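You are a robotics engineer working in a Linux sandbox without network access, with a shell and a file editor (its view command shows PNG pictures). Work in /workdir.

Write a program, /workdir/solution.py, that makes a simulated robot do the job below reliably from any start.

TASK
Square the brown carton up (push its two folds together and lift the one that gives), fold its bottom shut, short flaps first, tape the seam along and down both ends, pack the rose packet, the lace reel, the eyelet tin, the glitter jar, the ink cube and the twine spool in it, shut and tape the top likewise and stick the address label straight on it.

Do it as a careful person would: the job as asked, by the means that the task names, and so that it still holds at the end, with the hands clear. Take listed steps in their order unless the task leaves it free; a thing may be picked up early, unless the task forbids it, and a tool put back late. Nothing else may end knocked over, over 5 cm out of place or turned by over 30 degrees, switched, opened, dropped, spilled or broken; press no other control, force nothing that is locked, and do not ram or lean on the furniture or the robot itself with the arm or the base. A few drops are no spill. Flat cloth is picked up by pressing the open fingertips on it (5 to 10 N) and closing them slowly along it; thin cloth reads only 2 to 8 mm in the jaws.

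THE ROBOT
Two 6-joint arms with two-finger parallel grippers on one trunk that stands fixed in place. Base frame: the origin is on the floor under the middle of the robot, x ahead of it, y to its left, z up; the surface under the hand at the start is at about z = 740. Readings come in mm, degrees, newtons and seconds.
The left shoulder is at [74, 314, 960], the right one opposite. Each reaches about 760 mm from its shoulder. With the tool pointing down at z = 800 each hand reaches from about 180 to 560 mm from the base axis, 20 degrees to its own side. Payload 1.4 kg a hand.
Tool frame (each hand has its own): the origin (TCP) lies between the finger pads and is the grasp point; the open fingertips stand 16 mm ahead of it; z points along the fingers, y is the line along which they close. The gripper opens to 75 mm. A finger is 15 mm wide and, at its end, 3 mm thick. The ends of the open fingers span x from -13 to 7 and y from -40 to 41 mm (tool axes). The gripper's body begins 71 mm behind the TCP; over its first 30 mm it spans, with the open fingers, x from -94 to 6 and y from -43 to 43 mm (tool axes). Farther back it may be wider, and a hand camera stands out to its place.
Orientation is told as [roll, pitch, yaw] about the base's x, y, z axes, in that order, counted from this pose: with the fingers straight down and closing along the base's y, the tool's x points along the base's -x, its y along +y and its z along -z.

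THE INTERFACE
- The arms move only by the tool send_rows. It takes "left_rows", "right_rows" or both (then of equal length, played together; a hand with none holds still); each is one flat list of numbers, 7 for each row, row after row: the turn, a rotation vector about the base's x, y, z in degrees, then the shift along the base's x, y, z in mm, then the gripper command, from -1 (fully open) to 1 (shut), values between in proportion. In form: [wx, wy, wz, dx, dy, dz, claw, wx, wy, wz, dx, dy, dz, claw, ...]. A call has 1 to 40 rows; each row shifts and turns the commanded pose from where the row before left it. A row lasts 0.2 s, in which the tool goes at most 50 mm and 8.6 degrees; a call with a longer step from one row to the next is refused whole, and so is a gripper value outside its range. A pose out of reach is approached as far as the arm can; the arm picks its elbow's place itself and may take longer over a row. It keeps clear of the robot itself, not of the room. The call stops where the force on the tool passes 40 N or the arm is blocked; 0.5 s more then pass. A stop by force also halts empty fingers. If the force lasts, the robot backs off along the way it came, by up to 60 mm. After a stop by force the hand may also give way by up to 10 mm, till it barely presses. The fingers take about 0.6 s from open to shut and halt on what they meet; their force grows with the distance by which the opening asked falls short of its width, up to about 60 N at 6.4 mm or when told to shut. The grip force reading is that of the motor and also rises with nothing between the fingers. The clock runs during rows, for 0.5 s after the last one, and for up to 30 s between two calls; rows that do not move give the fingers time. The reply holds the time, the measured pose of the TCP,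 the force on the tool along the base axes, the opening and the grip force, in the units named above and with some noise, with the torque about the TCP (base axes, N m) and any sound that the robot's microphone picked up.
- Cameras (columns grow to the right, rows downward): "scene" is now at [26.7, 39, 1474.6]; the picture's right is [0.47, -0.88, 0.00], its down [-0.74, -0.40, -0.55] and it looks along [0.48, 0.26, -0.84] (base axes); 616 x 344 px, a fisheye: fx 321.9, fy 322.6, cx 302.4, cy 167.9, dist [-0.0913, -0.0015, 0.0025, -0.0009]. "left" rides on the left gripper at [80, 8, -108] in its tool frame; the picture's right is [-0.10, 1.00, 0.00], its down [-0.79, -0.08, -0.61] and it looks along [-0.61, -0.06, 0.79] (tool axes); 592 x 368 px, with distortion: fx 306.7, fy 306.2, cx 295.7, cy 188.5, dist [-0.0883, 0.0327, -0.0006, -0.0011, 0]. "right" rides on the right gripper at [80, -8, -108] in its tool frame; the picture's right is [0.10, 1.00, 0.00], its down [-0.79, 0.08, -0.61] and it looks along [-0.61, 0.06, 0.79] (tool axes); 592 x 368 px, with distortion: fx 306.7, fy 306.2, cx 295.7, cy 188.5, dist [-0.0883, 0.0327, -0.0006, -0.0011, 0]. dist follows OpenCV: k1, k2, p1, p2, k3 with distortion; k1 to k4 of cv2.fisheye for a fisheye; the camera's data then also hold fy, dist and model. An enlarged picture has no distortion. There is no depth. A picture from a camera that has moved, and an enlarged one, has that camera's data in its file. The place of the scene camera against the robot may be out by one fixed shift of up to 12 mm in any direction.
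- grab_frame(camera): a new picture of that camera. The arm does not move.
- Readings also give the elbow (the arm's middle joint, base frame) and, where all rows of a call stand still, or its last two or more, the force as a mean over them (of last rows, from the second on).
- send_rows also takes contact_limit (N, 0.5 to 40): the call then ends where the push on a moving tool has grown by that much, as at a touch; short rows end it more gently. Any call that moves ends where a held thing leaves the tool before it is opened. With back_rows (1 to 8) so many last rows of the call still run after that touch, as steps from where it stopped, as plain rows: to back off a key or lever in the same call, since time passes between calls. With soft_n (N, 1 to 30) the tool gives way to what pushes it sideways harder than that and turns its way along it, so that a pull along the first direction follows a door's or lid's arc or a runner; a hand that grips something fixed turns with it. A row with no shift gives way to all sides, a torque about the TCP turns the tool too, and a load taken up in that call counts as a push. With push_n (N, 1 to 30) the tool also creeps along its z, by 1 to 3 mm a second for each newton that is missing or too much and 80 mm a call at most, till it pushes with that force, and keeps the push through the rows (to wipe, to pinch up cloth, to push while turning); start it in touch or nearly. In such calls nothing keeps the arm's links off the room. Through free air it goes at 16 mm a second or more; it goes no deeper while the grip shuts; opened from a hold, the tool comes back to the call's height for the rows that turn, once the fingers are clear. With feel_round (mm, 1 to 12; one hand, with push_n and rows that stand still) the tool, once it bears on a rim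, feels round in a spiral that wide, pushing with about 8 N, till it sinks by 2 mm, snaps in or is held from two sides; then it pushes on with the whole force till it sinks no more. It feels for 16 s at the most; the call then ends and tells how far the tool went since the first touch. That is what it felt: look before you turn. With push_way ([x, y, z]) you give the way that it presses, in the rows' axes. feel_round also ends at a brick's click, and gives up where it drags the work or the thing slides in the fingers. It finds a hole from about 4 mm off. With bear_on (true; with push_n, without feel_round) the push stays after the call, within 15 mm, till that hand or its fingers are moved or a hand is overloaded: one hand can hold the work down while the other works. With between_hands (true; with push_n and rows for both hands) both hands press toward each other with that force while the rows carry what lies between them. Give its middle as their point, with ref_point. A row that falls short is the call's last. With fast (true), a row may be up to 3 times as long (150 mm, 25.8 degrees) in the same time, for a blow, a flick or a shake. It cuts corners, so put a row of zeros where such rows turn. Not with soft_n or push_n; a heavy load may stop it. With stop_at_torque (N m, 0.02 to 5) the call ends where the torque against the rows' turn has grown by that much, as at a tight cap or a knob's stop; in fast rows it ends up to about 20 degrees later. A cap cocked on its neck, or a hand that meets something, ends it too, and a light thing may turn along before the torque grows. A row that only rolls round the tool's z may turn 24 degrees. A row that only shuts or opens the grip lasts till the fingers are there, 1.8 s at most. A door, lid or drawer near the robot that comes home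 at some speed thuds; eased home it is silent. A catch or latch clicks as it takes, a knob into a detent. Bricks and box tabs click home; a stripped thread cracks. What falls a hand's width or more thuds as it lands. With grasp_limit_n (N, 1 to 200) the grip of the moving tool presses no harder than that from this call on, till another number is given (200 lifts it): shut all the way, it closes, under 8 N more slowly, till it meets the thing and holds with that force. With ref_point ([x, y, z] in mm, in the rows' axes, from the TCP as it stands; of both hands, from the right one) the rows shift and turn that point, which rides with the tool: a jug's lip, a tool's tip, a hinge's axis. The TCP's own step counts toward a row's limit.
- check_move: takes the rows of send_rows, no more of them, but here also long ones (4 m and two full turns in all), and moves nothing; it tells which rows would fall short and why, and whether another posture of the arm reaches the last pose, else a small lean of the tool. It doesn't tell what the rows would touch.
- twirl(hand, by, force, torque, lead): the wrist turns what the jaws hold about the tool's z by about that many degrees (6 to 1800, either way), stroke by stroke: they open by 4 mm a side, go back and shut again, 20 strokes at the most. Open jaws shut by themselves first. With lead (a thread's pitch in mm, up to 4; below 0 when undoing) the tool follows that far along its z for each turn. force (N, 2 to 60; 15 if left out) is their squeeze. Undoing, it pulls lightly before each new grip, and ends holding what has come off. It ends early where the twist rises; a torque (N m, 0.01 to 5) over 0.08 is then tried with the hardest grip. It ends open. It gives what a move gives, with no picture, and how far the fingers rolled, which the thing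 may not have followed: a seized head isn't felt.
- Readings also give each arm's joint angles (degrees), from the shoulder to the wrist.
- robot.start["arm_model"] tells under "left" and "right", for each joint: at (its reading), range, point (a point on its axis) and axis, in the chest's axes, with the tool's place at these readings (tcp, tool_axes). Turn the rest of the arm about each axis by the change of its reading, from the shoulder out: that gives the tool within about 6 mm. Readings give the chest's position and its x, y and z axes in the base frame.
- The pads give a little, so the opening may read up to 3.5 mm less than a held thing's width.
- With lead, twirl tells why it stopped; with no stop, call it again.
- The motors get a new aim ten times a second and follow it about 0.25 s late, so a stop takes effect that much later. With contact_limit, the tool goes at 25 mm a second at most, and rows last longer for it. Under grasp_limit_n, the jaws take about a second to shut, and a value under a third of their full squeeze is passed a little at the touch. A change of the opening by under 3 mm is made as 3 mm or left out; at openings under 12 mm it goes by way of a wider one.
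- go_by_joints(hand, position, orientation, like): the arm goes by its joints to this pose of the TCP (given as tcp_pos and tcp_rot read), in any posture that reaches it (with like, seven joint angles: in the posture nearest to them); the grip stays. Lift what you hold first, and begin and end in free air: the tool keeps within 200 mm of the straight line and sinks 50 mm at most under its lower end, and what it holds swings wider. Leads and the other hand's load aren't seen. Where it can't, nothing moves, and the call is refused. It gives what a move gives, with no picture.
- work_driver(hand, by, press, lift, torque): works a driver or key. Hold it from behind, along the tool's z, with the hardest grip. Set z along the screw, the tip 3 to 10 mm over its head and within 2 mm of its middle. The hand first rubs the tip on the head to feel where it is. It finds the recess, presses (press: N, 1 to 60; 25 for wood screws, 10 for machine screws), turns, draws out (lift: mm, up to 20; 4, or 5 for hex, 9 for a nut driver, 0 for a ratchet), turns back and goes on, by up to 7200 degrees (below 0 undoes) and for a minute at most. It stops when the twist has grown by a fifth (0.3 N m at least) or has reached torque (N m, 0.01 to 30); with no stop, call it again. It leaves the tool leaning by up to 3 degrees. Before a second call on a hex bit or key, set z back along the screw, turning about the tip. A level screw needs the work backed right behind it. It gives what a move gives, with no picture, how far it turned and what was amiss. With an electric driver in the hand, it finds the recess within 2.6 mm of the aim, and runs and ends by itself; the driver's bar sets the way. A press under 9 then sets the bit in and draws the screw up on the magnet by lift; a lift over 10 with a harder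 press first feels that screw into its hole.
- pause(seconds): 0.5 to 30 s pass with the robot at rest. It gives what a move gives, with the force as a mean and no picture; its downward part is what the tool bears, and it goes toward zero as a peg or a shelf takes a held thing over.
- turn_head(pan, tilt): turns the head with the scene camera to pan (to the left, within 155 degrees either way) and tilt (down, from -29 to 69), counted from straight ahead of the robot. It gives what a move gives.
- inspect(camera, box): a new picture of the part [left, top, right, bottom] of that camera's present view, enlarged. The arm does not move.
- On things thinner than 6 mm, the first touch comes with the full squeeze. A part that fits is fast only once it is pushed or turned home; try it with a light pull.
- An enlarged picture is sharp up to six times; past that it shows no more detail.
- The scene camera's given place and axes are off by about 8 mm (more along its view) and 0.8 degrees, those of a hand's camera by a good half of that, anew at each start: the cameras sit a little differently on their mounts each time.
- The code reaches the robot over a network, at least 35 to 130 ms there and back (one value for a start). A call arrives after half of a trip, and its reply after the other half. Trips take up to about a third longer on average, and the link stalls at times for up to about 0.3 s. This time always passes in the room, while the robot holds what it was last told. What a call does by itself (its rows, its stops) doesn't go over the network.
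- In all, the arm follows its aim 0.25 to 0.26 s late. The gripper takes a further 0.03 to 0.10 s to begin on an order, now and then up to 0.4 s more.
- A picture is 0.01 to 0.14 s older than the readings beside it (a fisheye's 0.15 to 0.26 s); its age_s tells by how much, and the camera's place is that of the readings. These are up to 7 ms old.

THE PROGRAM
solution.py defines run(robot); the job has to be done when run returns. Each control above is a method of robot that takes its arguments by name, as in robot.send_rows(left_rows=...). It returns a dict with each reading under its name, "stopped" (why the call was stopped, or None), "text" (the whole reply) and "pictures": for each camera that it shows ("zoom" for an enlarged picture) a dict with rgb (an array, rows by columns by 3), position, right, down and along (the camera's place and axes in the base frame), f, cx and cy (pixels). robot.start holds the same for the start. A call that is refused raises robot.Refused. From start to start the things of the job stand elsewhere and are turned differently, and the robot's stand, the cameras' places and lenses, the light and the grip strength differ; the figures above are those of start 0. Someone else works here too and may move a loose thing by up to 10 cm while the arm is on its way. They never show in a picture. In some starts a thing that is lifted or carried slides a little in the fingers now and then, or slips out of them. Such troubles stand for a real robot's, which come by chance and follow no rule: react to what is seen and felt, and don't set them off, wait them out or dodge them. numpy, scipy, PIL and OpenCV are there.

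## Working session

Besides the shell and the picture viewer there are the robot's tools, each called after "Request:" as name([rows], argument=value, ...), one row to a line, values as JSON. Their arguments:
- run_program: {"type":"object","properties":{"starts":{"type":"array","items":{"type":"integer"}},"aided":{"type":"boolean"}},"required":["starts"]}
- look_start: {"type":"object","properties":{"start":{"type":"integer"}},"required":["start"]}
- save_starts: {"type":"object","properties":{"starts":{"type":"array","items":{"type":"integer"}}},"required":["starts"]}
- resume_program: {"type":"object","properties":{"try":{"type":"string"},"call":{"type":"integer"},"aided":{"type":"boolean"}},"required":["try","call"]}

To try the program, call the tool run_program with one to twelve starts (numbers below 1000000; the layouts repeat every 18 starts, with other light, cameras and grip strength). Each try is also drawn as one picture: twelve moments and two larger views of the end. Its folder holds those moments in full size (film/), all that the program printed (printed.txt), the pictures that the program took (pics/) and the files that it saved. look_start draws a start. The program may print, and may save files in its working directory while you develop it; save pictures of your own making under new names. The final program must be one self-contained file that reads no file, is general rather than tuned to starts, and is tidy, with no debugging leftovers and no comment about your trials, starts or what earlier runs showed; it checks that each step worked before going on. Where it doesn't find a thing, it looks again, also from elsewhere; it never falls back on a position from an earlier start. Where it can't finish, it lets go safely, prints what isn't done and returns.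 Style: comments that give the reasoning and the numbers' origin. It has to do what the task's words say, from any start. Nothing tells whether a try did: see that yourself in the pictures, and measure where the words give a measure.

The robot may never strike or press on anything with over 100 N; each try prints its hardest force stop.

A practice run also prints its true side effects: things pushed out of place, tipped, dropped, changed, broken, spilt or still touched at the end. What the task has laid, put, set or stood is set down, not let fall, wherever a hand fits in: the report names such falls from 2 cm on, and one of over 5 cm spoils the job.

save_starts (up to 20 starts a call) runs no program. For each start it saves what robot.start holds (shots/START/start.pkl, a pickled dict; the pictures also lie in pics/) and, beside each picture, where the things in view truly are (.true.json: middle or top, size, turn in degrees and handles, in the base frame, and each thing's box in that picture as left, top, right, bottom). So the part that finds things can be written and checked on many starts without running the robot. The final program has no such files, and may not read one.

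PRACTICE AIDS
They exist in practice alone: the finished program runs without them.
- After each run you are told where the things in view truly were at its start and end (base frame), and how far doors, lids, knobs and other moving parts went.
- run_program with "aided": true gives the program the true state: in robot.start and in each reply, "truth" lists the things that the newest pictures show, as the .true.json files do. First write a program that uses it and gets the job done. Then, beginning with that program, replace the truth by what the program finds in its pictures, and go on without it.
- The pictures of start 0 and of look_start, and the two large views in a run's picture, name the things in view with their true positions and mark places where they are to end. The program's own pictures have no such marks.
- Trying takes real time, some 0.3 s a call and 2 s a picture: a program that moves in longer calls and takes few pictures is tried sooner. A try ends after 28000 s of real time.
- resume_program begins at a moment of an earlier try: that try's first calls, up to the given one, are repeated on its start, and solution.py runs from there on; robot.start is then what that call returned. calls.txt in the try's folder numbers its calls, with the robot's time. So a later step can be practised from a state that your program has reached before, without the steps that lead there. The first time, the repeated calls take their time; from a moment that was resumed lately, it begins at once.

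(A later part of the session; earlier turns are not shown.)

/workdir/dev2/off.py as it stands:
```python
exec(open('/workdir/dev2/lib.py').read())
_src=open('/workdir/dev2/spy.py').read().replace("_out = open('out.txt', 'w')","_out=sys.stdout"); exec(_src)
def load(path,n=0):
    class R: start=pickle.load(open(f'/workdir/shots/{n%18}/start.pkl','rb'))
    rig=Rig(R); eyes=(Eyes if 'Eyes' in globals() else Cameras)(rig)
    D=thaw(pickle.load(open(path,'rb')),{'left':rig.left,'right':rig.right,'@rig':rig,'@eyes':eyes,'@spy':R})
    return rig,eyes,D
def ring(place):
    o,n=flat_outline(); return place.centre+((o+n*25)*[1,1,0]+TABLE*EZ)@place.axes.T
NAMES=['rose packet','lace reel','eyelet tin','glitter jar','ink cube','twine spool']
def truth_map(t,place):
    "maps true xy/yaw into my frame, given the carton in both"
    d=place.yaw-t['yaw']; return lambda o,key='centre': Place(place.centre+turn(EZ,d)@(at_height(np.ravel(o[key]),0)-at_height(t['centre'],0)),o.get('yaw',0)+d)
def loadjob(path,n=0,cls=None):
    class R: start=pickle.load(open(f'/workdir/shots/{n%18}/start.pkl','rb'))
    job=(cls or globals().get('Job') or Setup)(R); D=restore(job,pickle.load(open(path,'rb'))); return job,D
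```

```bash
cd /workdir; cat src/07_things.py
```

```text
# --------------------------------------------------------------------------- loose things

# Colours as Cameras.hues gives them (the table is zero): the mean, and how far from it counts.
WHITE = vec((0.17, -0.12, 0.55), (0.12, 0.12, 0.28))
PALE = vec((0.19, -0.11, 0.20), (0.12, 0.11, 0.70))
TEAL = vec((-0.30, -0.09, -0.10), (0.20, 0.14, 0.80))
PINK = vec((0.55, -0.29, 0.08), (0.18, 0.14, 0.45))
GOLD = vec((0.45, 0.65, -0.25), (0.25, 0.33, 0.70))
PURPLE = vec((0.57, -0.80, -0.60), (0.33, 0.40, 1.00))
GLARING_PURPLE = vec((0.40, -0.62, -0.30), (0.30, 0.38, 1.00))
WOOD = vec((0.41, 0.25, 0.07), (0.14, 0.15, 0.40))
RED = vec((1.25, -0.08, -0.90), (0.42, 0.25, 0.90))
GLARING_RED = vec((1.05, -0.08, -0.70), (0.50, 0.21, 1.10))
ORANGE = vec((0.64, 0.80, -0.30), (0.22, 0.40, 1.00))
BOARD_COLOUR = vec((0.42, 0.21, -0.50), (0.20, 0.19, 3.00))
BLACK = vec((0.20, -0.15, -1.50), (0.25, 0.20, 0.75))


class Patch:
    """A level disc (size: radius) or rectangle (size: half sides) of one colour on a thing."""

    def __init__(self, colour, height, size, centre=(0, 0), hole=None):
        self.colour, self.height, self.size, self.centre, self.hole = colour, height, size, centre, hole
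        self.radius = norm(vec(*centre)) + norm(np.atleast_1d(size))

    def pattern(self, cells, cell):
        """Weights that score 1 where the patch has its colour and a 4 mm rim round it has not."""
        def beyond(size):
            return norm(cells - self.centre) - size if np.isscalar(size) else (np.abs(cells - self.centre) - size).max(-1)

        outward = beyond(self.size)
        if self.hole is not None:
            outward = np.maximum(outward, -beyond(self.hole))
        inside = np.clip(0.5 - outward / cell, 0, 1)
        rim = np.clip(0.5 - (outward - 4) / cell, 0, 1) - inside
        inside *= 0.1 + np.exp(np.minimum(outward, 0) / 4)        # the edge tells most about the place
        return (inside / inside.sum() - rim / rim.sum()).astype(np.float32)


class Thing:
    """Something to be found and handled.

    It looks the same when turned by `symmetry` (0 if round).  A match has to score `least`,
    which is about two thirds of what it scores in plain view.  A hand's camera looks for the
    patches `close_up`, if there are any.
    """

    def __init__(self, name, size, symmetry, least, patches, close_up=None):
        self.name, self.size, self.symmetry = name, vec(*size), symmetry
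        self.least, self.patches, self.close_up = least, patches, close_up or patches
        self.hard_to_see = self.fallen = False
        self.least_room = 1           # that a grasp must leave; it grows when the hand has met something
        self.radius = norm(self.size[:2]) / 2 if symmetry else size[0] / 2
        self.height = size[2]
        self.place = None

    def outline(self, place):
        """Points round its foot."""
        square = vec(*[point for point in itertools.product((-1, 0, 1), (-1, 0, 1), [0]) if any(point)])
        return place(0, 0, TABLE + 10) + (square if self.symmetry else unit(square)) * self.size / 2 @ place.axes.T

    def blocks(self, place=None):
        """A box round it, or two crossed ones for a round thing."""
        place, half = place or self.place, self.size / 2
        if self.symmetry:
            return [Block(place(0, 0, TABLE + half[2]), place.axes, half)]
        return [Block(place(0, 0, TABLE + half[2]), turn(EZ, yaw), half * (0.95, 0.5, 1)) for yaw in (0, 60, 120)]


ROLLER, ROLLER_RADIUS = vec(234, -33, 0), 12.5
GUN_MIDDLE, GUN_WEIGHT = vec(125, 10, -5), 4.8


class Gun(Thing):
    """The tape gun.  Its frame: the handle's middle, u toward the roller, z up as it lies on its plate.

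    After a fall it may rest otherwise, turned about its handle by `rolled`.
    """

    rolled = 0

    def blocks(self, place=None):
        origin, axes = self.resting(place or self.place, self.rolled)
        parts = ((3, 0, 65, 13), (127, 28, 50, 50), (205, -16, 42, 32), (52, 38, 18, 28))
        return [Block(origin + axes @ vec(u, v, 0), axes, (a, b, 29)) for u, v, a, b in parts]

    @staticmethod
    @functools.lru_cache
    def body():
        """Points that fill it, and for each whether it is red (1), orange (2) or neither (3)."""
        points = grid(np.arange(-62, 247, 2.5), np.arange(-46, 81, 2.5), np.linspace(-29, 29, 24)).reshape(-1, 3)
        (u, v, z), reel = points.T, norm(points[:, :2] - (127, 27.5))
        plate = (z < -26) & (u > 50) & (v < np.minimum(35, 170 - 0.85 * u)) & (v > -15 - 0.11 * u) & (u < 236)
        tape = (reel < 52) | ((np.abs(v - 300 + 1.45 * u) < 4) & (u > 165) & (u < 222))
        parts = np.select([plate | (norm(points[:, :2] - ROLLER[:2]) < ROLLER_RADIUS),
                           (reel < 36) | ((u < 62) & (np.abs(v) < 11.5) & (np.abs(z) < 15)), tape & (np.abs(z) < 24)], [3, 1, 2])
        return points[parts > 0], parts[parts > 0]

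    @staticmethod
    @functools.lru_cache
    def settled(rolled):
        """Its handle's height and its axes at the slope that brings its centre of gravity lowest."""
        options = turn(EY, np.arange(-25, 25.1, 0.5)) @ turn(EX, rolled)
        heights = -(Gun.body()[0] @ options[:, 2].T).min(0)
        best = np.argmin(heights + options[:, 2] @ GUN_MIDDLE)
        return heights[best], options[best]

    @staticmethod
    def resting(place, rolled):
        height, axes = Gun.settled(rolled)
        return place(0, 0, TABLE + height), place.axes @ axes


def things_of_the_job():
    """Sizes and marks as measured in pictures."""
    return (
        Thing("rose packet", (85, 52, 34), 180, 0.45,
              [Patch(WHITE, 34, (37, 21)), Patch(TEAL, 34, (42.5, 26), hole=(37, 21))]),
        Thing("lace reel", (54, 54, 26), 0, 0.57, [Patch(WHITE, 26, 17.5), Patch(PINK, 26, 27, hole=17.5)]),
        Thing("eyelet tin", (52, 52, 26), 0, 0.6, [Patch(PALE, 26, 25.5)]),
        Thing("ink cube", (50, 50, 24), 90, 0.28, [Patch(PURPLE, 24, (25, 25)), Patch(PURPLE, 2, (25, 25))],
              [Patch(GLARING_PURPLE, 24, (25, 25)), Patch(GLARING_PURPLE, 2, (25, 25))]),
        Thing("glitter jar", (45, 45, 39), 0, 0.52, [Patch(WHITE, 40, 16), Patch(GOLD, 40, 22.5, hole=16)],
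              [Patch(PALE, 40, 16), Patch(GOLD, 40, 22.5, hole=16)]),
        Thing("twine spool", (46, 46, 38), 0, 0.65, [Patch(WOOD, 38, 23)]),
        Gun("tape gun", (307, 125, 58), 360, 0.45,
            [Patch(RED, 57, 36, (127, 27.5)), Patch(BLACK, 55, 12.5, (233, -33)), Patch(RED, 42, (62, 12), (3, 0))],
            [Patch(GLARING_RED, 57, 36, (127, 27.5)), Patch(GLARING_RED, 42, (62, 12), (3, 0))]),
        Thing("address label", (114, 76, 75), 180, 0.55, [Patch(WHITE, 75, (57, 38))]))


class Terrain:
    """Where the table ends and where it holds things that are none of the job's."""

    XS, YS, CELL = np.arange(120, 880, 4), np.arange(-860, 620, 4), 4
    HEIGHT = TABLE + 62               # of the stapler, the tallest of those near the work

    def __init__(self, eyes, survey, known):
        points = grid(self.XS, self.YS, [TABLE])[:, :, 0]
        bare = eyes.is_table(survey, eyes.plan_view(survey, self.XS, self.YS)).astype(np.uint8)
        table = np.zeros_like(bare)
        cv2.fillConvexPoly(table, cv2.convexHull(cv2.findNonZero(cv2.morphologyEx(bare, cv2.MORPH_OPEN, np.ones((7, 7))))), 1)
        for block in known:
            grown = Block(block.centre, block.axes, block.half + 8)
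            bare |= np.isfinite(grown.entry(survey.position, points - survey.position))
        others = cv2.morphologyEx((1 - bare) & (table | (points[..., 0] > 620)), cv2.MORPH_OPEN, np.ones((4, 4)))
        self.to_edge, self.to_others = (self.CELL * (cv2.distanceTransform(free, cv2.DIST_L2, 5) - 0.5)
                                        for free in (table, 1 - others))
        self.near_edge = float(points[:, np.abs(self.YS + 50) < 200][table[:, np.abs(self.YS + 50) < 200] > 0, 0].min())

    def read(self, distances, points):
        return sample(distances, (points[..., 1::-1] - (self.YS[0], self.XS[0])) / self.CELL)

    def distance(self, points):
        return np.hypot(np.maximum(self.read(self.to_others, points), 0), np.maximum(points[..., 2] - self.HEIGHT, 0))


class Eyes(Cameras):
    """Finds things in pictures."""

    def likeness(self, view, rgb, colour):
        spread = colour[1] * ((1.25, 1.25, 2.2) if view.arm else 1)         # a hand shades what it looks at
        red, blue, green = self.table_hues[view.camera] + colour[0]
        lit = 1.2 * np.exp(green + vec(red, 0, -blue))                      # in strong light it washes out
        misses = self.hues(view, rgb) - colour[0]
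        miss = np.minimum(*[(((misses - shift) / spread)**2).sum(-1) for shift in (0, hue(np.minimum(lit, 255)) - hue(lit))])
        return (1 / (1 + miss**3)).astype(np.float32)

    def match(self, view, thing, centre, reach, cell, yaws, base=TABLE, taken=()):
        """Lays each patch's plane out flat and slides the patch over it: best score and place."""
        patches = thing.close_up if view.arm else thing.patches
        span = int(max(patch.radius for patch in patches) / cell) + int(6 / cell)
        ticks = [np.arange(-n - span, n + span + 1) * cell for n in (np.ones(2) * reach / cell).astype(int)]
        xs, ys = centre[0] + ticks[0], centre[1] + ticks[1]
        cells = grid(*[np.arange(-span, span + 1) * cell] * 2)
        letters = np.ones((1 + 2 * int(1.6 / cell),) * 2)         # closing wipes out the print
        maps = [cv2.morphologyEx(self.likeness(view, self.plan_view(view, xs, ys, base + patch.height), patch.colour),
                                 cv2.MORPH_CLOSE, letters) for patch in patches]
        spots = grid(xs[span:-span], ys[span:-span], [TABLE])[:, :, 0]
        free = np.ones(spots.shape[:2], bool)
        for block in taken:
            free &= block.distance(spots) > 10
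        best = (-1, None)
        for yaw in yaws:
            own = cells @ Place(ZERO, yaw).axes[:2, :2]
            scores = free * np.mean([cv2.matchTemplate(image, patch.pattern(own, cell), cv2.TM_CCORR)
                                     for image, patch in zip(maps, patches)], 0)
            if scores.max() > best[0]:
                best = scores.max(), Place(spots[np.unravel_index(scores.argmax(), free.shape)], yaw)
        return best

    def find(self, view, thing, centre, reach, yaws=None, base=TABLE, taken=()):
        """A thing's place within `reach` of a point, coarsely and then finely; None if not there."""
        size = max(patch.radius for patch in thing.patches)
        step = 200 / size if thing.symmetry else 0                # degrees that move its rim 3.5 mm
        low, high = yaws or (0, thing.symmetry)
        place = self.match(view, thing, centre, reach, 2, np.arange(low, high + 0.1, step or 1), base, taken)[1]
        for reach, cell, part in ((5, 1, 0.33), (2, 0.5, 0.1)):
            turns = np.unique(place.yaw + step * part * np.arange(-3, 4))
            score, place = self.match(view, thing, place.centre, reach, cell, turns, base)
        self.score = score
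        return place if score > thing.least * (0.8 if view.arm else 1) else None

    def match_body(self, view, gun, rolled, centre, reach, cell, yaws, hiding):
        """Draws the gun as the camera would see it against the table, and slides that over the picture."""
        def on_table(points):
            return eye + (points - eye) * (eye[2] - TABLE) / (eye[2] - points[:, 2:])

        eye, (points, parts), span = view.position, gun.body(), int(380 / cell)
        ticks = np.arange(-int(reach / cell) - span, int(reach / cell) + span + 1) * cell
        xs, ys = centre[0] + ticks, centre[1] + ticks
        spots, rgb = grid(xs, ys, [TABLE])[:, :, 0], self.plan_view(view, xs, ys)
        plain = np.isinf([block.entry(eye, spots - eye) for block in hiding]).all(0)
        image = np.stack([plain * self.likeness(view, rgb, colour) for colour in (RED, ORANGE)], -1)
        upward = np.argsort(points @ gun.settled(rolled)[1][2])             # what is higher is drawn later
        best = (-1, None)
        for yaw in yaws:
            origin, axes = gun.resting(Place(centre, yaw), rolled)
            rows, columns, _ = np.round((on_table(origin + points[upward] @ axes.T) - centre) / cell).astype(int).T + span
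            drawn = np.zeros((2 * span + 1,) * 2, np.uint8)
            drawn[rows, columns] = parts[upward]
            near = cv2.dilate(drawn, np.ones((5, 5))) > 0
            pattern = np.stack([(2.0 * (drawn == k) - near) / (drawn == k).sum() / 2 for k in (1, 2)], -1)
            scores = cv2.matchTemplate(image, pattern.astype(np.float32), cv2.TM_CCORR)
            if scores.max() > best[0]:
                best = scores.max(), Place(spots[span:, span:][np.unravel_index(scores.argmax(), scores.shape)], yaw)
        return best

    def find_fallen_gun(self, view, gun, centre, hiding):
        """How far the gun is rolled over, and its place."""
        found = []
        for rolled in (0, 90, 180, -90):
            place = self.match_body(view, gun, rolled, centre, 300, 6, range(0, 360, 8), hiding)[1]
            found.append((*self.match_body(view, gun, rolled, place.centre, 30, 3, place.yaw + np.arange(-9, 10, 1.5), hiding), rolled))
        score, place, rolled = max(found, key=lambda match: match[0])
        self.found = found
        if score < 0.35:
            raise Trouble("the tape gun is not to be seen")
        return rolled, place

    def contour(self, view, carton):
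        """The carton's outline in a view: plate numbers, points in the plates' frames, and for each
        the way along the edge and the way out.  Only points that nothing hides or backs are kept."""
        plates, rows = carton.plates(), []
        for number, plate in enumerate(plates):
            eye = (view.position - plate.centre) @ plate.axes
            for along, out, side, face in itertools.product((0, 1), (0, 1), (-1, 1), (-1, 1)):
                if along != out and (eye[out] * side > plate.half[out]) != (eye[2] * face > plate.half[2]):
                    count = int(plate.half[along] / 4)
                    points = np.zeros((count, 3)) + plate.half * (side * np.eye(3)[out] + face * EZ)
                    points[:, along] = np.linspace(4 - plate.half[along], plate.half[along] - 4, count)
                    rows += [np.r_[number, point, np.eye(3)[along], side * np.eye(3)[out] + face * EZ] for point in points]
        rows = np.array(rows)
        points, tangents, normals = on_plates(plates, rows)
        pixels, across = across_edges(view, points, tangents, 0.3 * normals)
        rays = view.rays(pixels + 2 * across)
        clear = np.isinf([plate.entry(view.position, view.rays(pixels + k * across)) for plate in plates for k in (2, 7)]).all(0)
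        for arm in self.rig.arms:
            centres, radii = arm.balls(arm.joints)
            clear &= (norm(np.cross(rays[:, None], centres - view.position)) > radii + 6).all(1)
        return rows[clear & view.shows(points, 8)]

    def fit_carton(self, view, carton, loose, reach, most_twist):
        """Shifts, turns and bends the carton's model onto its outline; also tells what share of that fits."""
        board = cv2.GaussianBlur(self.likeness(view, cv2.GaussianBlur(view.rgb, (0, 0), 0.8), BOARD_COLOUR), (0, 0), 0.8)

        def outline(model, rows):
            points, tangents, normals = on_plates(model.plates(), rows)
            return across_edges(view, points, tangents, 0.3 * normals)

        rows = self.contour(view, carton)
        points, across = on_plates(carton.plates(), rows)[0], outline(carton, rows)[1]
        shifts = grid(*[np.arange(-reach, reach + 1, 5)] * 2, [0]).reshape(-1, 1, 3)
        best = (-1, None)
        for twist in np.linspace(-most_twist, most_twist, max(11, most_twist // 3 + 1)):
            pixels = view.pixels(carton.place.centre + (points - carton.place.centre) @ turn(EZ, twist).T + shifts)
            scores = (sample(board, pixels - 7 * across) * (1 - sample(board, pixels + 7 * across))).sum(1)
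            if scores.max() > best[0]:
                best = scores.max(), carton.but(place=carton.place.moved((*shifts[scores.argmax(), 0, :2], twist)))
        carton, values = best[1], np.zeros(8)
        spreads = vec(15, 15, 5, *[15 if name in loose else 1 for name in ("corner", "short", "short", "long", "long")])
        for pixel_reach in (25, 16, 9, 5, 3):
            rows = self.contour(view, carton.varied(values))
            pixels, across = outline(carton.varied(values), rows)
            steps = np.arange(-pixel_reach - 2, pixel_reach + 2.1, 0.5)
            offsets, heights = steepest(-np.gradient(profiles(board, pixels, across, steps), 0.5, axis=1), steps, pixel_reach)
            good = (heights > 0.12) & (np.abs(offsets) < pixel_reach)
            if good.sum() < 20:
                return 0, None
            found = (pixels + offsets[:, None] * across)[good]
            values = fit(lambda v: ((view.pixels(on_plates(carton.varied(v).plates(), rows[good])[0]) - found) * across[good]).sum(1),
                         values, spreads, pixel_reach / 2.5, rounds=2)
        self.score, self.seen = good.mean(), (view, pixels, good)
        return good.mean(), carton.varied(values)

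    def survey(self, low=(170, -820), high=(830, 570)):
        """Enlarged scene pictures of a part of the table, joined as if seen straight down."""
        counts = np.ceil(np.subtract(high, low) / 380).astype(int)
        xs, ys = (np.linspace(a, b, n + 1) for a, b, n in zip(low, high, counts))
        return self.stitch([self.take(around=grid(xs[i:i + 2] + (-15, 15), ys[j:j + 2] + (-15, 15), [TABLE]).reshape(-1, 3))
                            for i in range(counts[0]) for j in range(counts[1])], low, high)

    def stitch(self, tiles, low, high, cell=0.7):
        xs, ys = np.arange(low[0], high[0] + 90, cell), np.arange(low[1] - 60, high[1] + 60, cell)
        rgb = 0
        for view in [self.corrected(self.latest["scene"])] + tiles:
            plan = self.plan_view(view, xs, ys)
            rgb = np.where(plan.any(-1, keepdims=True), plan, rgb)
        x, y, z = view.position
        joined = View(dict(rgb=rgb, position=view.position, right=EY, down=EX, along=-EZ, f=(z - TABLE) / cell,
                           cx=(y - ys[0]) / cell, cy=(x - xs[0]) / cell))
        joined.camera, joined.arm = "scene", None
        return joined
```

```bash
cd /workdir; cat src/09_handling.py; cat /tmp/g4.py; cat dev2/x1.py; cat dev2/mkx.py
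```

```text
# ------------------------------------------------------------------- handling small things

GENTLE = 10                           # N: holds any of the six things and dents none
HOVER = 75                            # mm back from a grasp, where the hand's camera sees the thing


class Grasp:
    """How a hand holds a thing: it leans by `pitch` toward `yaw`, counted from the thing's own.

    It may come down turned by `skew` and rolled by `roll`; the closing jaws then square the thing up.
    """

    def __init__(self, arm, thing, yaw, pitch, skew=0, roll=0):
        self.arm, self.thing, self.yaw, self.pitch, self.skew, self.roll = arm, thing, yaw, pitch, skew, roll
        self.opening = FULL_OPEN if skew else min(thing.size[1] + 20, FULL_OPEN)
        self.depth = 8 + abs(roll) / 3
        self.room = self.merit = None

    def at(self, place, base=TABLE, skew=0, roll=0):
        """The aim with the thing standing at a place.  A high hold leaves room to its neighbours."""
        toward = heading(place.yaw + self.yaw + skew)
        axes = turn(toward, roll) @ leaning(toward, self.pitch)
        pads = place(0, 0, base + self.thing.height - self.depth)
        return Aim(pads + axes @ vec(3, 0, 9), axes)

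    def taking(self, place):
        return self.at(place, TABLE, self.skew, self.roll)

    def squared(self):
        """The same hold once the jaws have shut."""
        other = copy.copy(self)
        other.skew = other.roll = 0
        return other


class Handling(Setup):
    """Picks things up, sets them down and drags them."""

    def fits(self, arm, aims, opening, ignore=()):
        """Room that a hand has at some aims close to the table, to limits and to other things."""
        room = arm.room(*aims)
        if room > 0:
            joints = [arm.solve(aim.tip, aim.axes)[0] for aim in aims]
            room = min(room, self.rig.gap(arm, joints, opening, TABLE - 8, ignore).min() + 3)
        return room

    def ease(self, grasp, place):
        aim = grasp.taking(place)
        aims = aim, aim.back(HOVER), aim.shifted(50 * EZ)
        return self.fits(grasp.arm, aims, grasp.opening, [grasp.thing.name])

    def grasps(self, arm, thing, place, lean=0):
        """The best grasp for each pitch that has one; first those that are roomy, square and near `lean`."""
        outward = yaw_of(place.centre - arm.points[0]) - place.yaw
        yaws = np.arange(0, 360, thing.symmetry) if thing.symmetry else outward + np.arange(-90, 91, 15)
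        found = []
        for pitch in range(-10, 46, 5):
            options = [Grasp(arm, thing, yaw, pitch) for yaw in yaws]
            for yaw, skew in itertools.product(yaws if thing.symmetry else (), (-18, 18)):
                aside = wrap(outward - yaw - skew)
                options += [Grasp(arm, thing, yaw, pitch, skew, roll) for roll in {0, 9 * np.sign(aside) * (abs(aside) > 40)}]
            for g in options:
                g.room = self.ease(g, place)
                g.merit = min(g.room, 12) - abs(wrap(g.yaw + g.skew - outward)) / 90 - (abs(g.skew) + abs(g.roll)) / 3
            found += sorted((g for g in options if g.room > thing.least_room), key=lambda g: -g.merit)[:1]
        return sorted(found, key=lambda g: abs(g.pitch - lean) / 2 - g.merit)

    def look_for(self, thing, *arms):
        """Parks the arms (or those given) and finds a thing anew, near its old place and then anywhere."""
        self.rig.park(*arms)
        others = [block for name, blocks in self.rig.obstacles.items() if name not in (thing.name, "feeder", "back")
                  for block in blocks]
        near = [block.centre + vec(x, y, 0) for block in thing.blocks() for x in (-165, 165) for y in (-165, 165)]
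        yaws = (thing.place.yaw - 20, thing.place.yaw + 20) if thing is self.gun else None
        place = (self.eyes.find(self.eyes.take(around=near), thing, thing.place.centre, 130, yaws, taken=others)
                 or self.eyes.find(self.eyes.survey(), thing, vec(470, -100, 0), (290, 600), taken=others))
        if place is None:
            raise Trouble(f"the {thing.name} is not to be seen")
        self.note(thing, place)

    def find_fallen(self):
        for item in self.items:
            if item.fallen:
                self.look_for(item)

    def still_there(self, arm, thing):
        """Checks a thing's place with the hand's camera; False if it has been moved far."""
        old = thing.place
        yaws = (old.yaw - 12, old.yaw + 12) if thing.symmetry else None
        place = self.eyes.find(self.eyes.take(arm), thing, old.centre, 12, yaws)
        if place:
            self.note(thing, place if thing.symmetry else Place(place.centre, old.yaw))
        elif not thing.hard_to_see:
            # If the scene camera finds it unmoved, glare or shade is at fault, and that place will do.
            self.look_for(thing, arm)
            thing.hard_to_see = old.off(thing.place)[0] < 6
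            return False
        thing.hard_to_see = False
        return True

    def pick(self, grasp):
        """Lifts a thing.  False, with the hand empty and clear, if the plan has to be made anew."""
        rig, arm, thing = self.rig, grasp.arm, grasp.thing
        rig.travel(arm, grasp.taking(thing.place).back(HOVER), grasp.opening)
        if not self.still_there(arm, thing):
            return False
        aim = grasp.taking(thing.place)
        rig.move(arm, aim.back(45))
        rig.settle(arm, within=1.5)
        if rig.move(arm, aim, may_stop=True, contact_limit=18):
            rig.grip(arm, 0, GENTLE)
            if self.holds(grasp) and rig.shift(arm, 50 * EZ, rest=1, may_stop=True) and self.holds(grasp):
                middle = (thing.place(0, 0, TABLE + thing.height / 2) - aim.tip) @ aim.axes
                arm.take(thing, vec((*middle, thing.radius)), functools.partial(self.put, grasp, thing.place.moved((0, 0, grasp.skew))))
                self.rig.obstacles[thing.name] = []
                return True
        else:
            thing.least_room = min(grasp.room + 2, 9)
        self.let_go(grasp)
        self.look_for(thing, arm)
        return False

    def holds(self, grasp):
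        return -7 < grasp.arm.width - grasp.thing.size[1] < 3

    def check_hold(self, grasp):
        if grasp.arm.width < 15:
            raise Trouble(f"the {grasp.thing.name} slipped out of the fingers")

    def let_go(self, grasp):
        arm = grasp.arm
        self.rig.grip(arm, grasp.opening)
        arm.release()
        self.rig.move(arm, arm.aim.back(HOVER - 15) if arm.aim.tip[2] < TABLE + 40 else arm.aim)

    def put(self, grasp, place):
        """Carries a held thing to a place on the table and sets it down."""
        rig, arm, aim = self.rig, grasp.arm, grasp.at(place)
        rig.travel(arm, aim.shifted(50 * EZ))
        self.check_hold(grasp)
        rig.move(arm, aim.shifted(8 * EZ))
        rig.move(arm, aim.shifted(-EZ), step=3)
        self.let_go(grasp)
        self.note(grasp.thing, place)

    def pressing(self, place, spot, yaw, pitch):
        """The aim for both fingertips to lie on a spot (u, v, z) of a thing at a place."""
        axes = leaning(heading(place.yaw + yaw), pitch)
        return Aim(place(*spot) - 7 * axes[:, 0], axes)

    def plan_drag(self, arm, start, end, spots):
        """The spot, yaw and lean with which a hand best drags the carton; None if there are none."""
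        outward = np.mean([yaw_of(place.centre - arm.points[0]) - place.yaw for place in (start, end)])
        best = (-np.inf, None)
        # Upright, the hand is too stiff to keep a pressure; past 40 degrees its pads are off the board.
        for hold in itertools.product(spots, outward + vec(0, -20, 20, -40, 40), (40, 30, 20)):
            aims = [self.pressing(place, *hold) for place in (start, end)]
            aims += [aims[0].toward(aims[1], 0.5)] + [aim.back(60) for aim in aims]
            room = self.fits(arm, aims, FULL_OPEN, ["carton"])
            if room > 1 and min(room, 12) + hold[2] / 8 > best[0]:
                best = min(room, 12) + hold[2] / 8, hold
        return best[1]

    def drag(self, arm, start, end, hold, force):
        """Presses on a thing with both fingertips and slides it; they grip better than the table."""
        rig = self.rig
        first, last = (self.pressing(place, *hold) for place in (start, end))
        rig.move(arm, first.shifted(8 * EZ))
        rig.settle(arm, within=1.5)
        height = rig.bear(arm, first, -force * EZ)[2] * EZ
        pull = 0.4 * force * unit(last.tip - first.tip + 1e-6)
        rig.move(arm, *[aim.shifted(height).pushing(pull - force * EZ) for aim in (first, last)], step=8, rest=1)
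        rig.push_home(arm, force)
        rig.lift_off(arm, 20 * EZ - 45 * last.axes[:, 2])

    def room_at(self, thing, points, radius):
        """Gaps that a disc at each of some points on the table leaves to everything else."""
        terrain = self.rig.terrain
        room = np.minimum(terrain.distance(points), terrain.read(terrain.to_edge, points) + 15)
        for name, blocks in self.rig.obstacles.items():
            for block in blocks if name != thing.name else ():
                room = np.minimum(room, block.distance(points))
        return room - radius

    def plan_move(self, thing, keep_out):
        """A grasp, and a free place outside some blocks where the left hand can take it again."""
        def rooms(points, radius):
            return self.room_at(thing, points, radius), np.min([block.distance(points) for block in keep_out], 0) - radius

        spots = grid(np.arange(225, 680, 8), np.arange(0, 580, 8), [TABLE + 10]).reshape(-1, 3)
        room, outside = rooms(spots, thing.size[1] / 2)
        stretch = np.maximum(norm(at_height(self.left.points[0], TABLE) - spots) - 450, 0)
        # Just enough room for fingers is best: that leaves the most for the things to come.
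        spare = room - 30 - (thing.radius - thing.size[1] / 2) / 2
        cost = (np.maximum(-2 * spare, 0.1 * spare) + stretch / 5 + norm(spots - thing.place.centre) / 60
                + np.maximum(45 - outside, 0) / 4)
        usable = (room > 14) & (outside > 3)
        spots = spots[usable][np.argsort(cost[usable])]
        for arm in self.rig.arms:
            near = spots[norm(spots - at_height(arm.points[0], TABLE)) < 620]
            for grasp in self.grasps(arm, thing, thing.place):
                for spot, swing in itertools.product(near[:360:3], (0, -30, 30, -60, 60)):
                    place = Place(spot, yaw_of(spot - arm.points[0]) - grasp.yaw + swing)
                    if (np.min(rooms(thing.outline(place), 0), 1) > (10, 3)).all() and self.ease(grasp.squared(), place) > 4:
                        return grasp, place
        return None

    def plan_turn(self, thing):
        """Far off, a hand can only take an oblong thing end on.  A push on its near side, close to one
        end, swings it about the other: the arm, the aims of that push and the place that it leads to."""
        start, (length, width, _) = thing.place, thing.size / 2
        for arm in sorted(self.rig.arms, key=lambda arm: norm(start.centre - arm.points[0])):
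            outward = unit(at_height(start.centre - arm.points[0], 0))
            near = -np.sign(outward @ start.v)
            for swing, end, lean in itertools.product((35, 50, 20), np.sign(outward @ start.u) * vec(1, -1), (40, 30, 48)):
                pivot = start(-end * length, 0, 0)
                places = [Place(pivot + turn(EZ, angle) @ (start.centre - pivot), start.yaw + angle)
                          for angle in -end * near * swing * vec(0, 0, 0.5, 1)]
                aims = [Aim(place(end * (length - 12), near * (width + gap), TABLE + 20), leaning(outward, lean))
                        for place, gap in zip(places, (14, 5, 5, 5))]
                aims = [aims[0].back(HOVER), *aims, aims[-1].back(HOVER)]
                if (self.room_at(thing, np.concatenate([thing.outline(place) for place in places[2:]]), 0).min() > 0
                        and self.fits(arm, aims, 0, [thing.name]) > 1 and self.grasps(arm, thing, places[-1])):
                    return arm, aims, places[-1]
        return None

    def plan_clearing(self, thing, keep_out):
        """A move that takes a close neighbour away from a thing."""
        around = Block(thing.place(0, 0, TABLE), np.eye(3), (100, 100, 50))
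        others = [(thing.place.off(item.place)[0], item) for item in self.items if item.place and item is not thing]
        moves = (self.plan_move(item, keep_out + [around]) for gap, item in sorted(others, key=lambda pair: pair[0]) if gap < 125)
        return next(filter(None, moves), None)

    def swing(self, thing, arm, aims, place):
        rig = self.rig
        rig.park(*[other for other in rig.arms if other is not arm])
        rig.travel(arm, aims[0], FULL_OPEN)
        if self.still_there(arm, thing):
            rig.grip(arm, 0)
            rig.move(arm, *aims[1:], step=6)
            self.note(thing, place)
            self.look_for(thing)

    def move_aside(self, thing, keep_out):
        """Takes a thing to the left, out of some blocks.  False if there is no way to do it now."""
        rig = self.rig
        for _ in range(6):
            hemmed_in = not any(self.grasps(arm, thing, thing.place) for arm in rig.arms)
            move = (self.plan_clearing if hemmed_in else self.plan_move)(thing, keep_out)
            if move:
                rig.park(*[arm for arm in rig.arms if arm is not move[0].arm])
                if self.pick(move[0]):
                    self.put(*move)
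                    if not hemmed_in:
                        return True
            elif hemmed_in and thing.symmetry and (push := self.plan_turn(thing)):
                self.swing(thing, *push)
            else:
                break
        return False
exec(open('/workdir/dev2/off.py').read())
j,D=loadjob('/workdir/runs/096_start27/k_fail.pkl',27); g=j.gun
for a in j.rig.arms: a.reading=PARKED.copy(); a.aim=None; a.aim=a.pose
r=np.random.default_rng(0)
cases=[(90,577,-401,102)]+[(ro,r.uniform(300,560),r.uniform(-520,-300),r.uniform(0,170)) for ro in (0,90,180,-90)*4]+[(0,450,-300,-90),(0,560,-400,180),(180,450,-300,-90)]
for ro,x,y,yaw in cases:
    g.rolled=ro; j.note(g,Place(vec(x,y,0),yaw)); t=time.time()
    try: grip,p=j.plan_gun_move(j.gun_rest); s=f'lean {np.degrees(np.arcsin(grip.axes[0,2])):.0f} side {grip.camera_side} askew {grip.askew} -> {p.centre[:2]} {p.yaw} ease {j.gun_ease(grip,g.place):.0f} {j.gun_ease(grip.laying(),p):.0f} room {j.room_for_gun(p):.0f}'
    except Trouble as e: s=e
    print(ro,round(x),round(y),round(yaw),s,'%.1fs'%(time.time()-t))
import zlib
def run(robot):
    spy=Spy(robot); job=Dev(spy); clock=robot.start['clock']
    restore(job,pickle.loads(zlib.decompress(base64.b64decode(STATES[27 if clock<802 else 28]))))
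    rig,arm,grip=job.rig,job.right,TAPING_GRIP
    rig.read(robot.start); job.note_carton(job.carton.but(long=(90,90),short=(92,92))); rig.obstacles['tape gun']=[]
    for a in rig.arms: rig.forget_aim(a); a.jaws=0
    arm.take(job.gun,grip.cargo()); arm.aim=grip.rolling(*job.roller_at(-165,40,62)); arm.aim=grip.at(*grip.gun_in(arm.pose))
    def state(w):
        r=rig.reply; log(w,'t%.1f'%r['clock'],'w',arm.width,'grasp',r['right_grasp_force'],'F',r['right_wrist_force'],'T',r['right_wrist_torque'],r['stopped'],*rig.sounds[-1:])
    state('start'); rig.restate(arm,arm.command(arm.joints,arm.aim)); state('restated')
    end=grip.lying(job.gun_rest,60,1); qe=arm.solve(end.tip,end.axes)[0]
    corners=rig.route(arm,arm.joints,qe,22); P=[]
    for a,b in zip(corners,corners[1:]):
        tips,axes=arm.chain(np.linspace(a,b,9))[:2]
        swing=max(norm(turn_between(axes[i],axes[i+1])) for i in range(8))
        count=1+int(8*max(norm(np.diff(tips,axis=0)).max()/38,swing/7)); P+=list(np.linspace(a,b,count+1)[1:])
    def aim_of(q): return grip.at(*grip.gun_in(Aim(*arm.chain(q)[:2])))
    for i in [0,*range(26,len(P))]:
        qs=P[i:i+(1 if i else 26)]; arm.aim=aim_of(qs[-1]); ok=rig.send({arm:[arm.command(q,aim_of(q)) for q in qs]}); state(f'row {i+len(qs)}')
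        for cam in ('scene','right'): cv2.imwrite(f'{cam}{i+len(qs):02d}.png',spy.grab_frame(camera=cam)['pictures'][cam]['rgb'][...,::-1])
        t=spy.now.get('red tape gun'); O,G=grip.gun_in(arm.pose); log('   model',O.round(),(O+G@GUN_MIDDLE).round(),'| true',*((t['centre'],t['handles'],t['yaw'],t['tilt']) if t else ()))
        if not ok: break
    rig.wait(2); state('end')
import sys,os,base64,zlib
os.system('./mk.py '+sys.argv[1])
S={n:base64.b64encode(zlib.compress(open(f'/workdir/runs/096_start{n}/k_fail.pkl','rb').read())).decode() for n in (27,28)}
open('/workdir/solution.py','a').write(f'STATES={S!r}\n'+'\n'.join(sys.argv[2:])+'\n')
```

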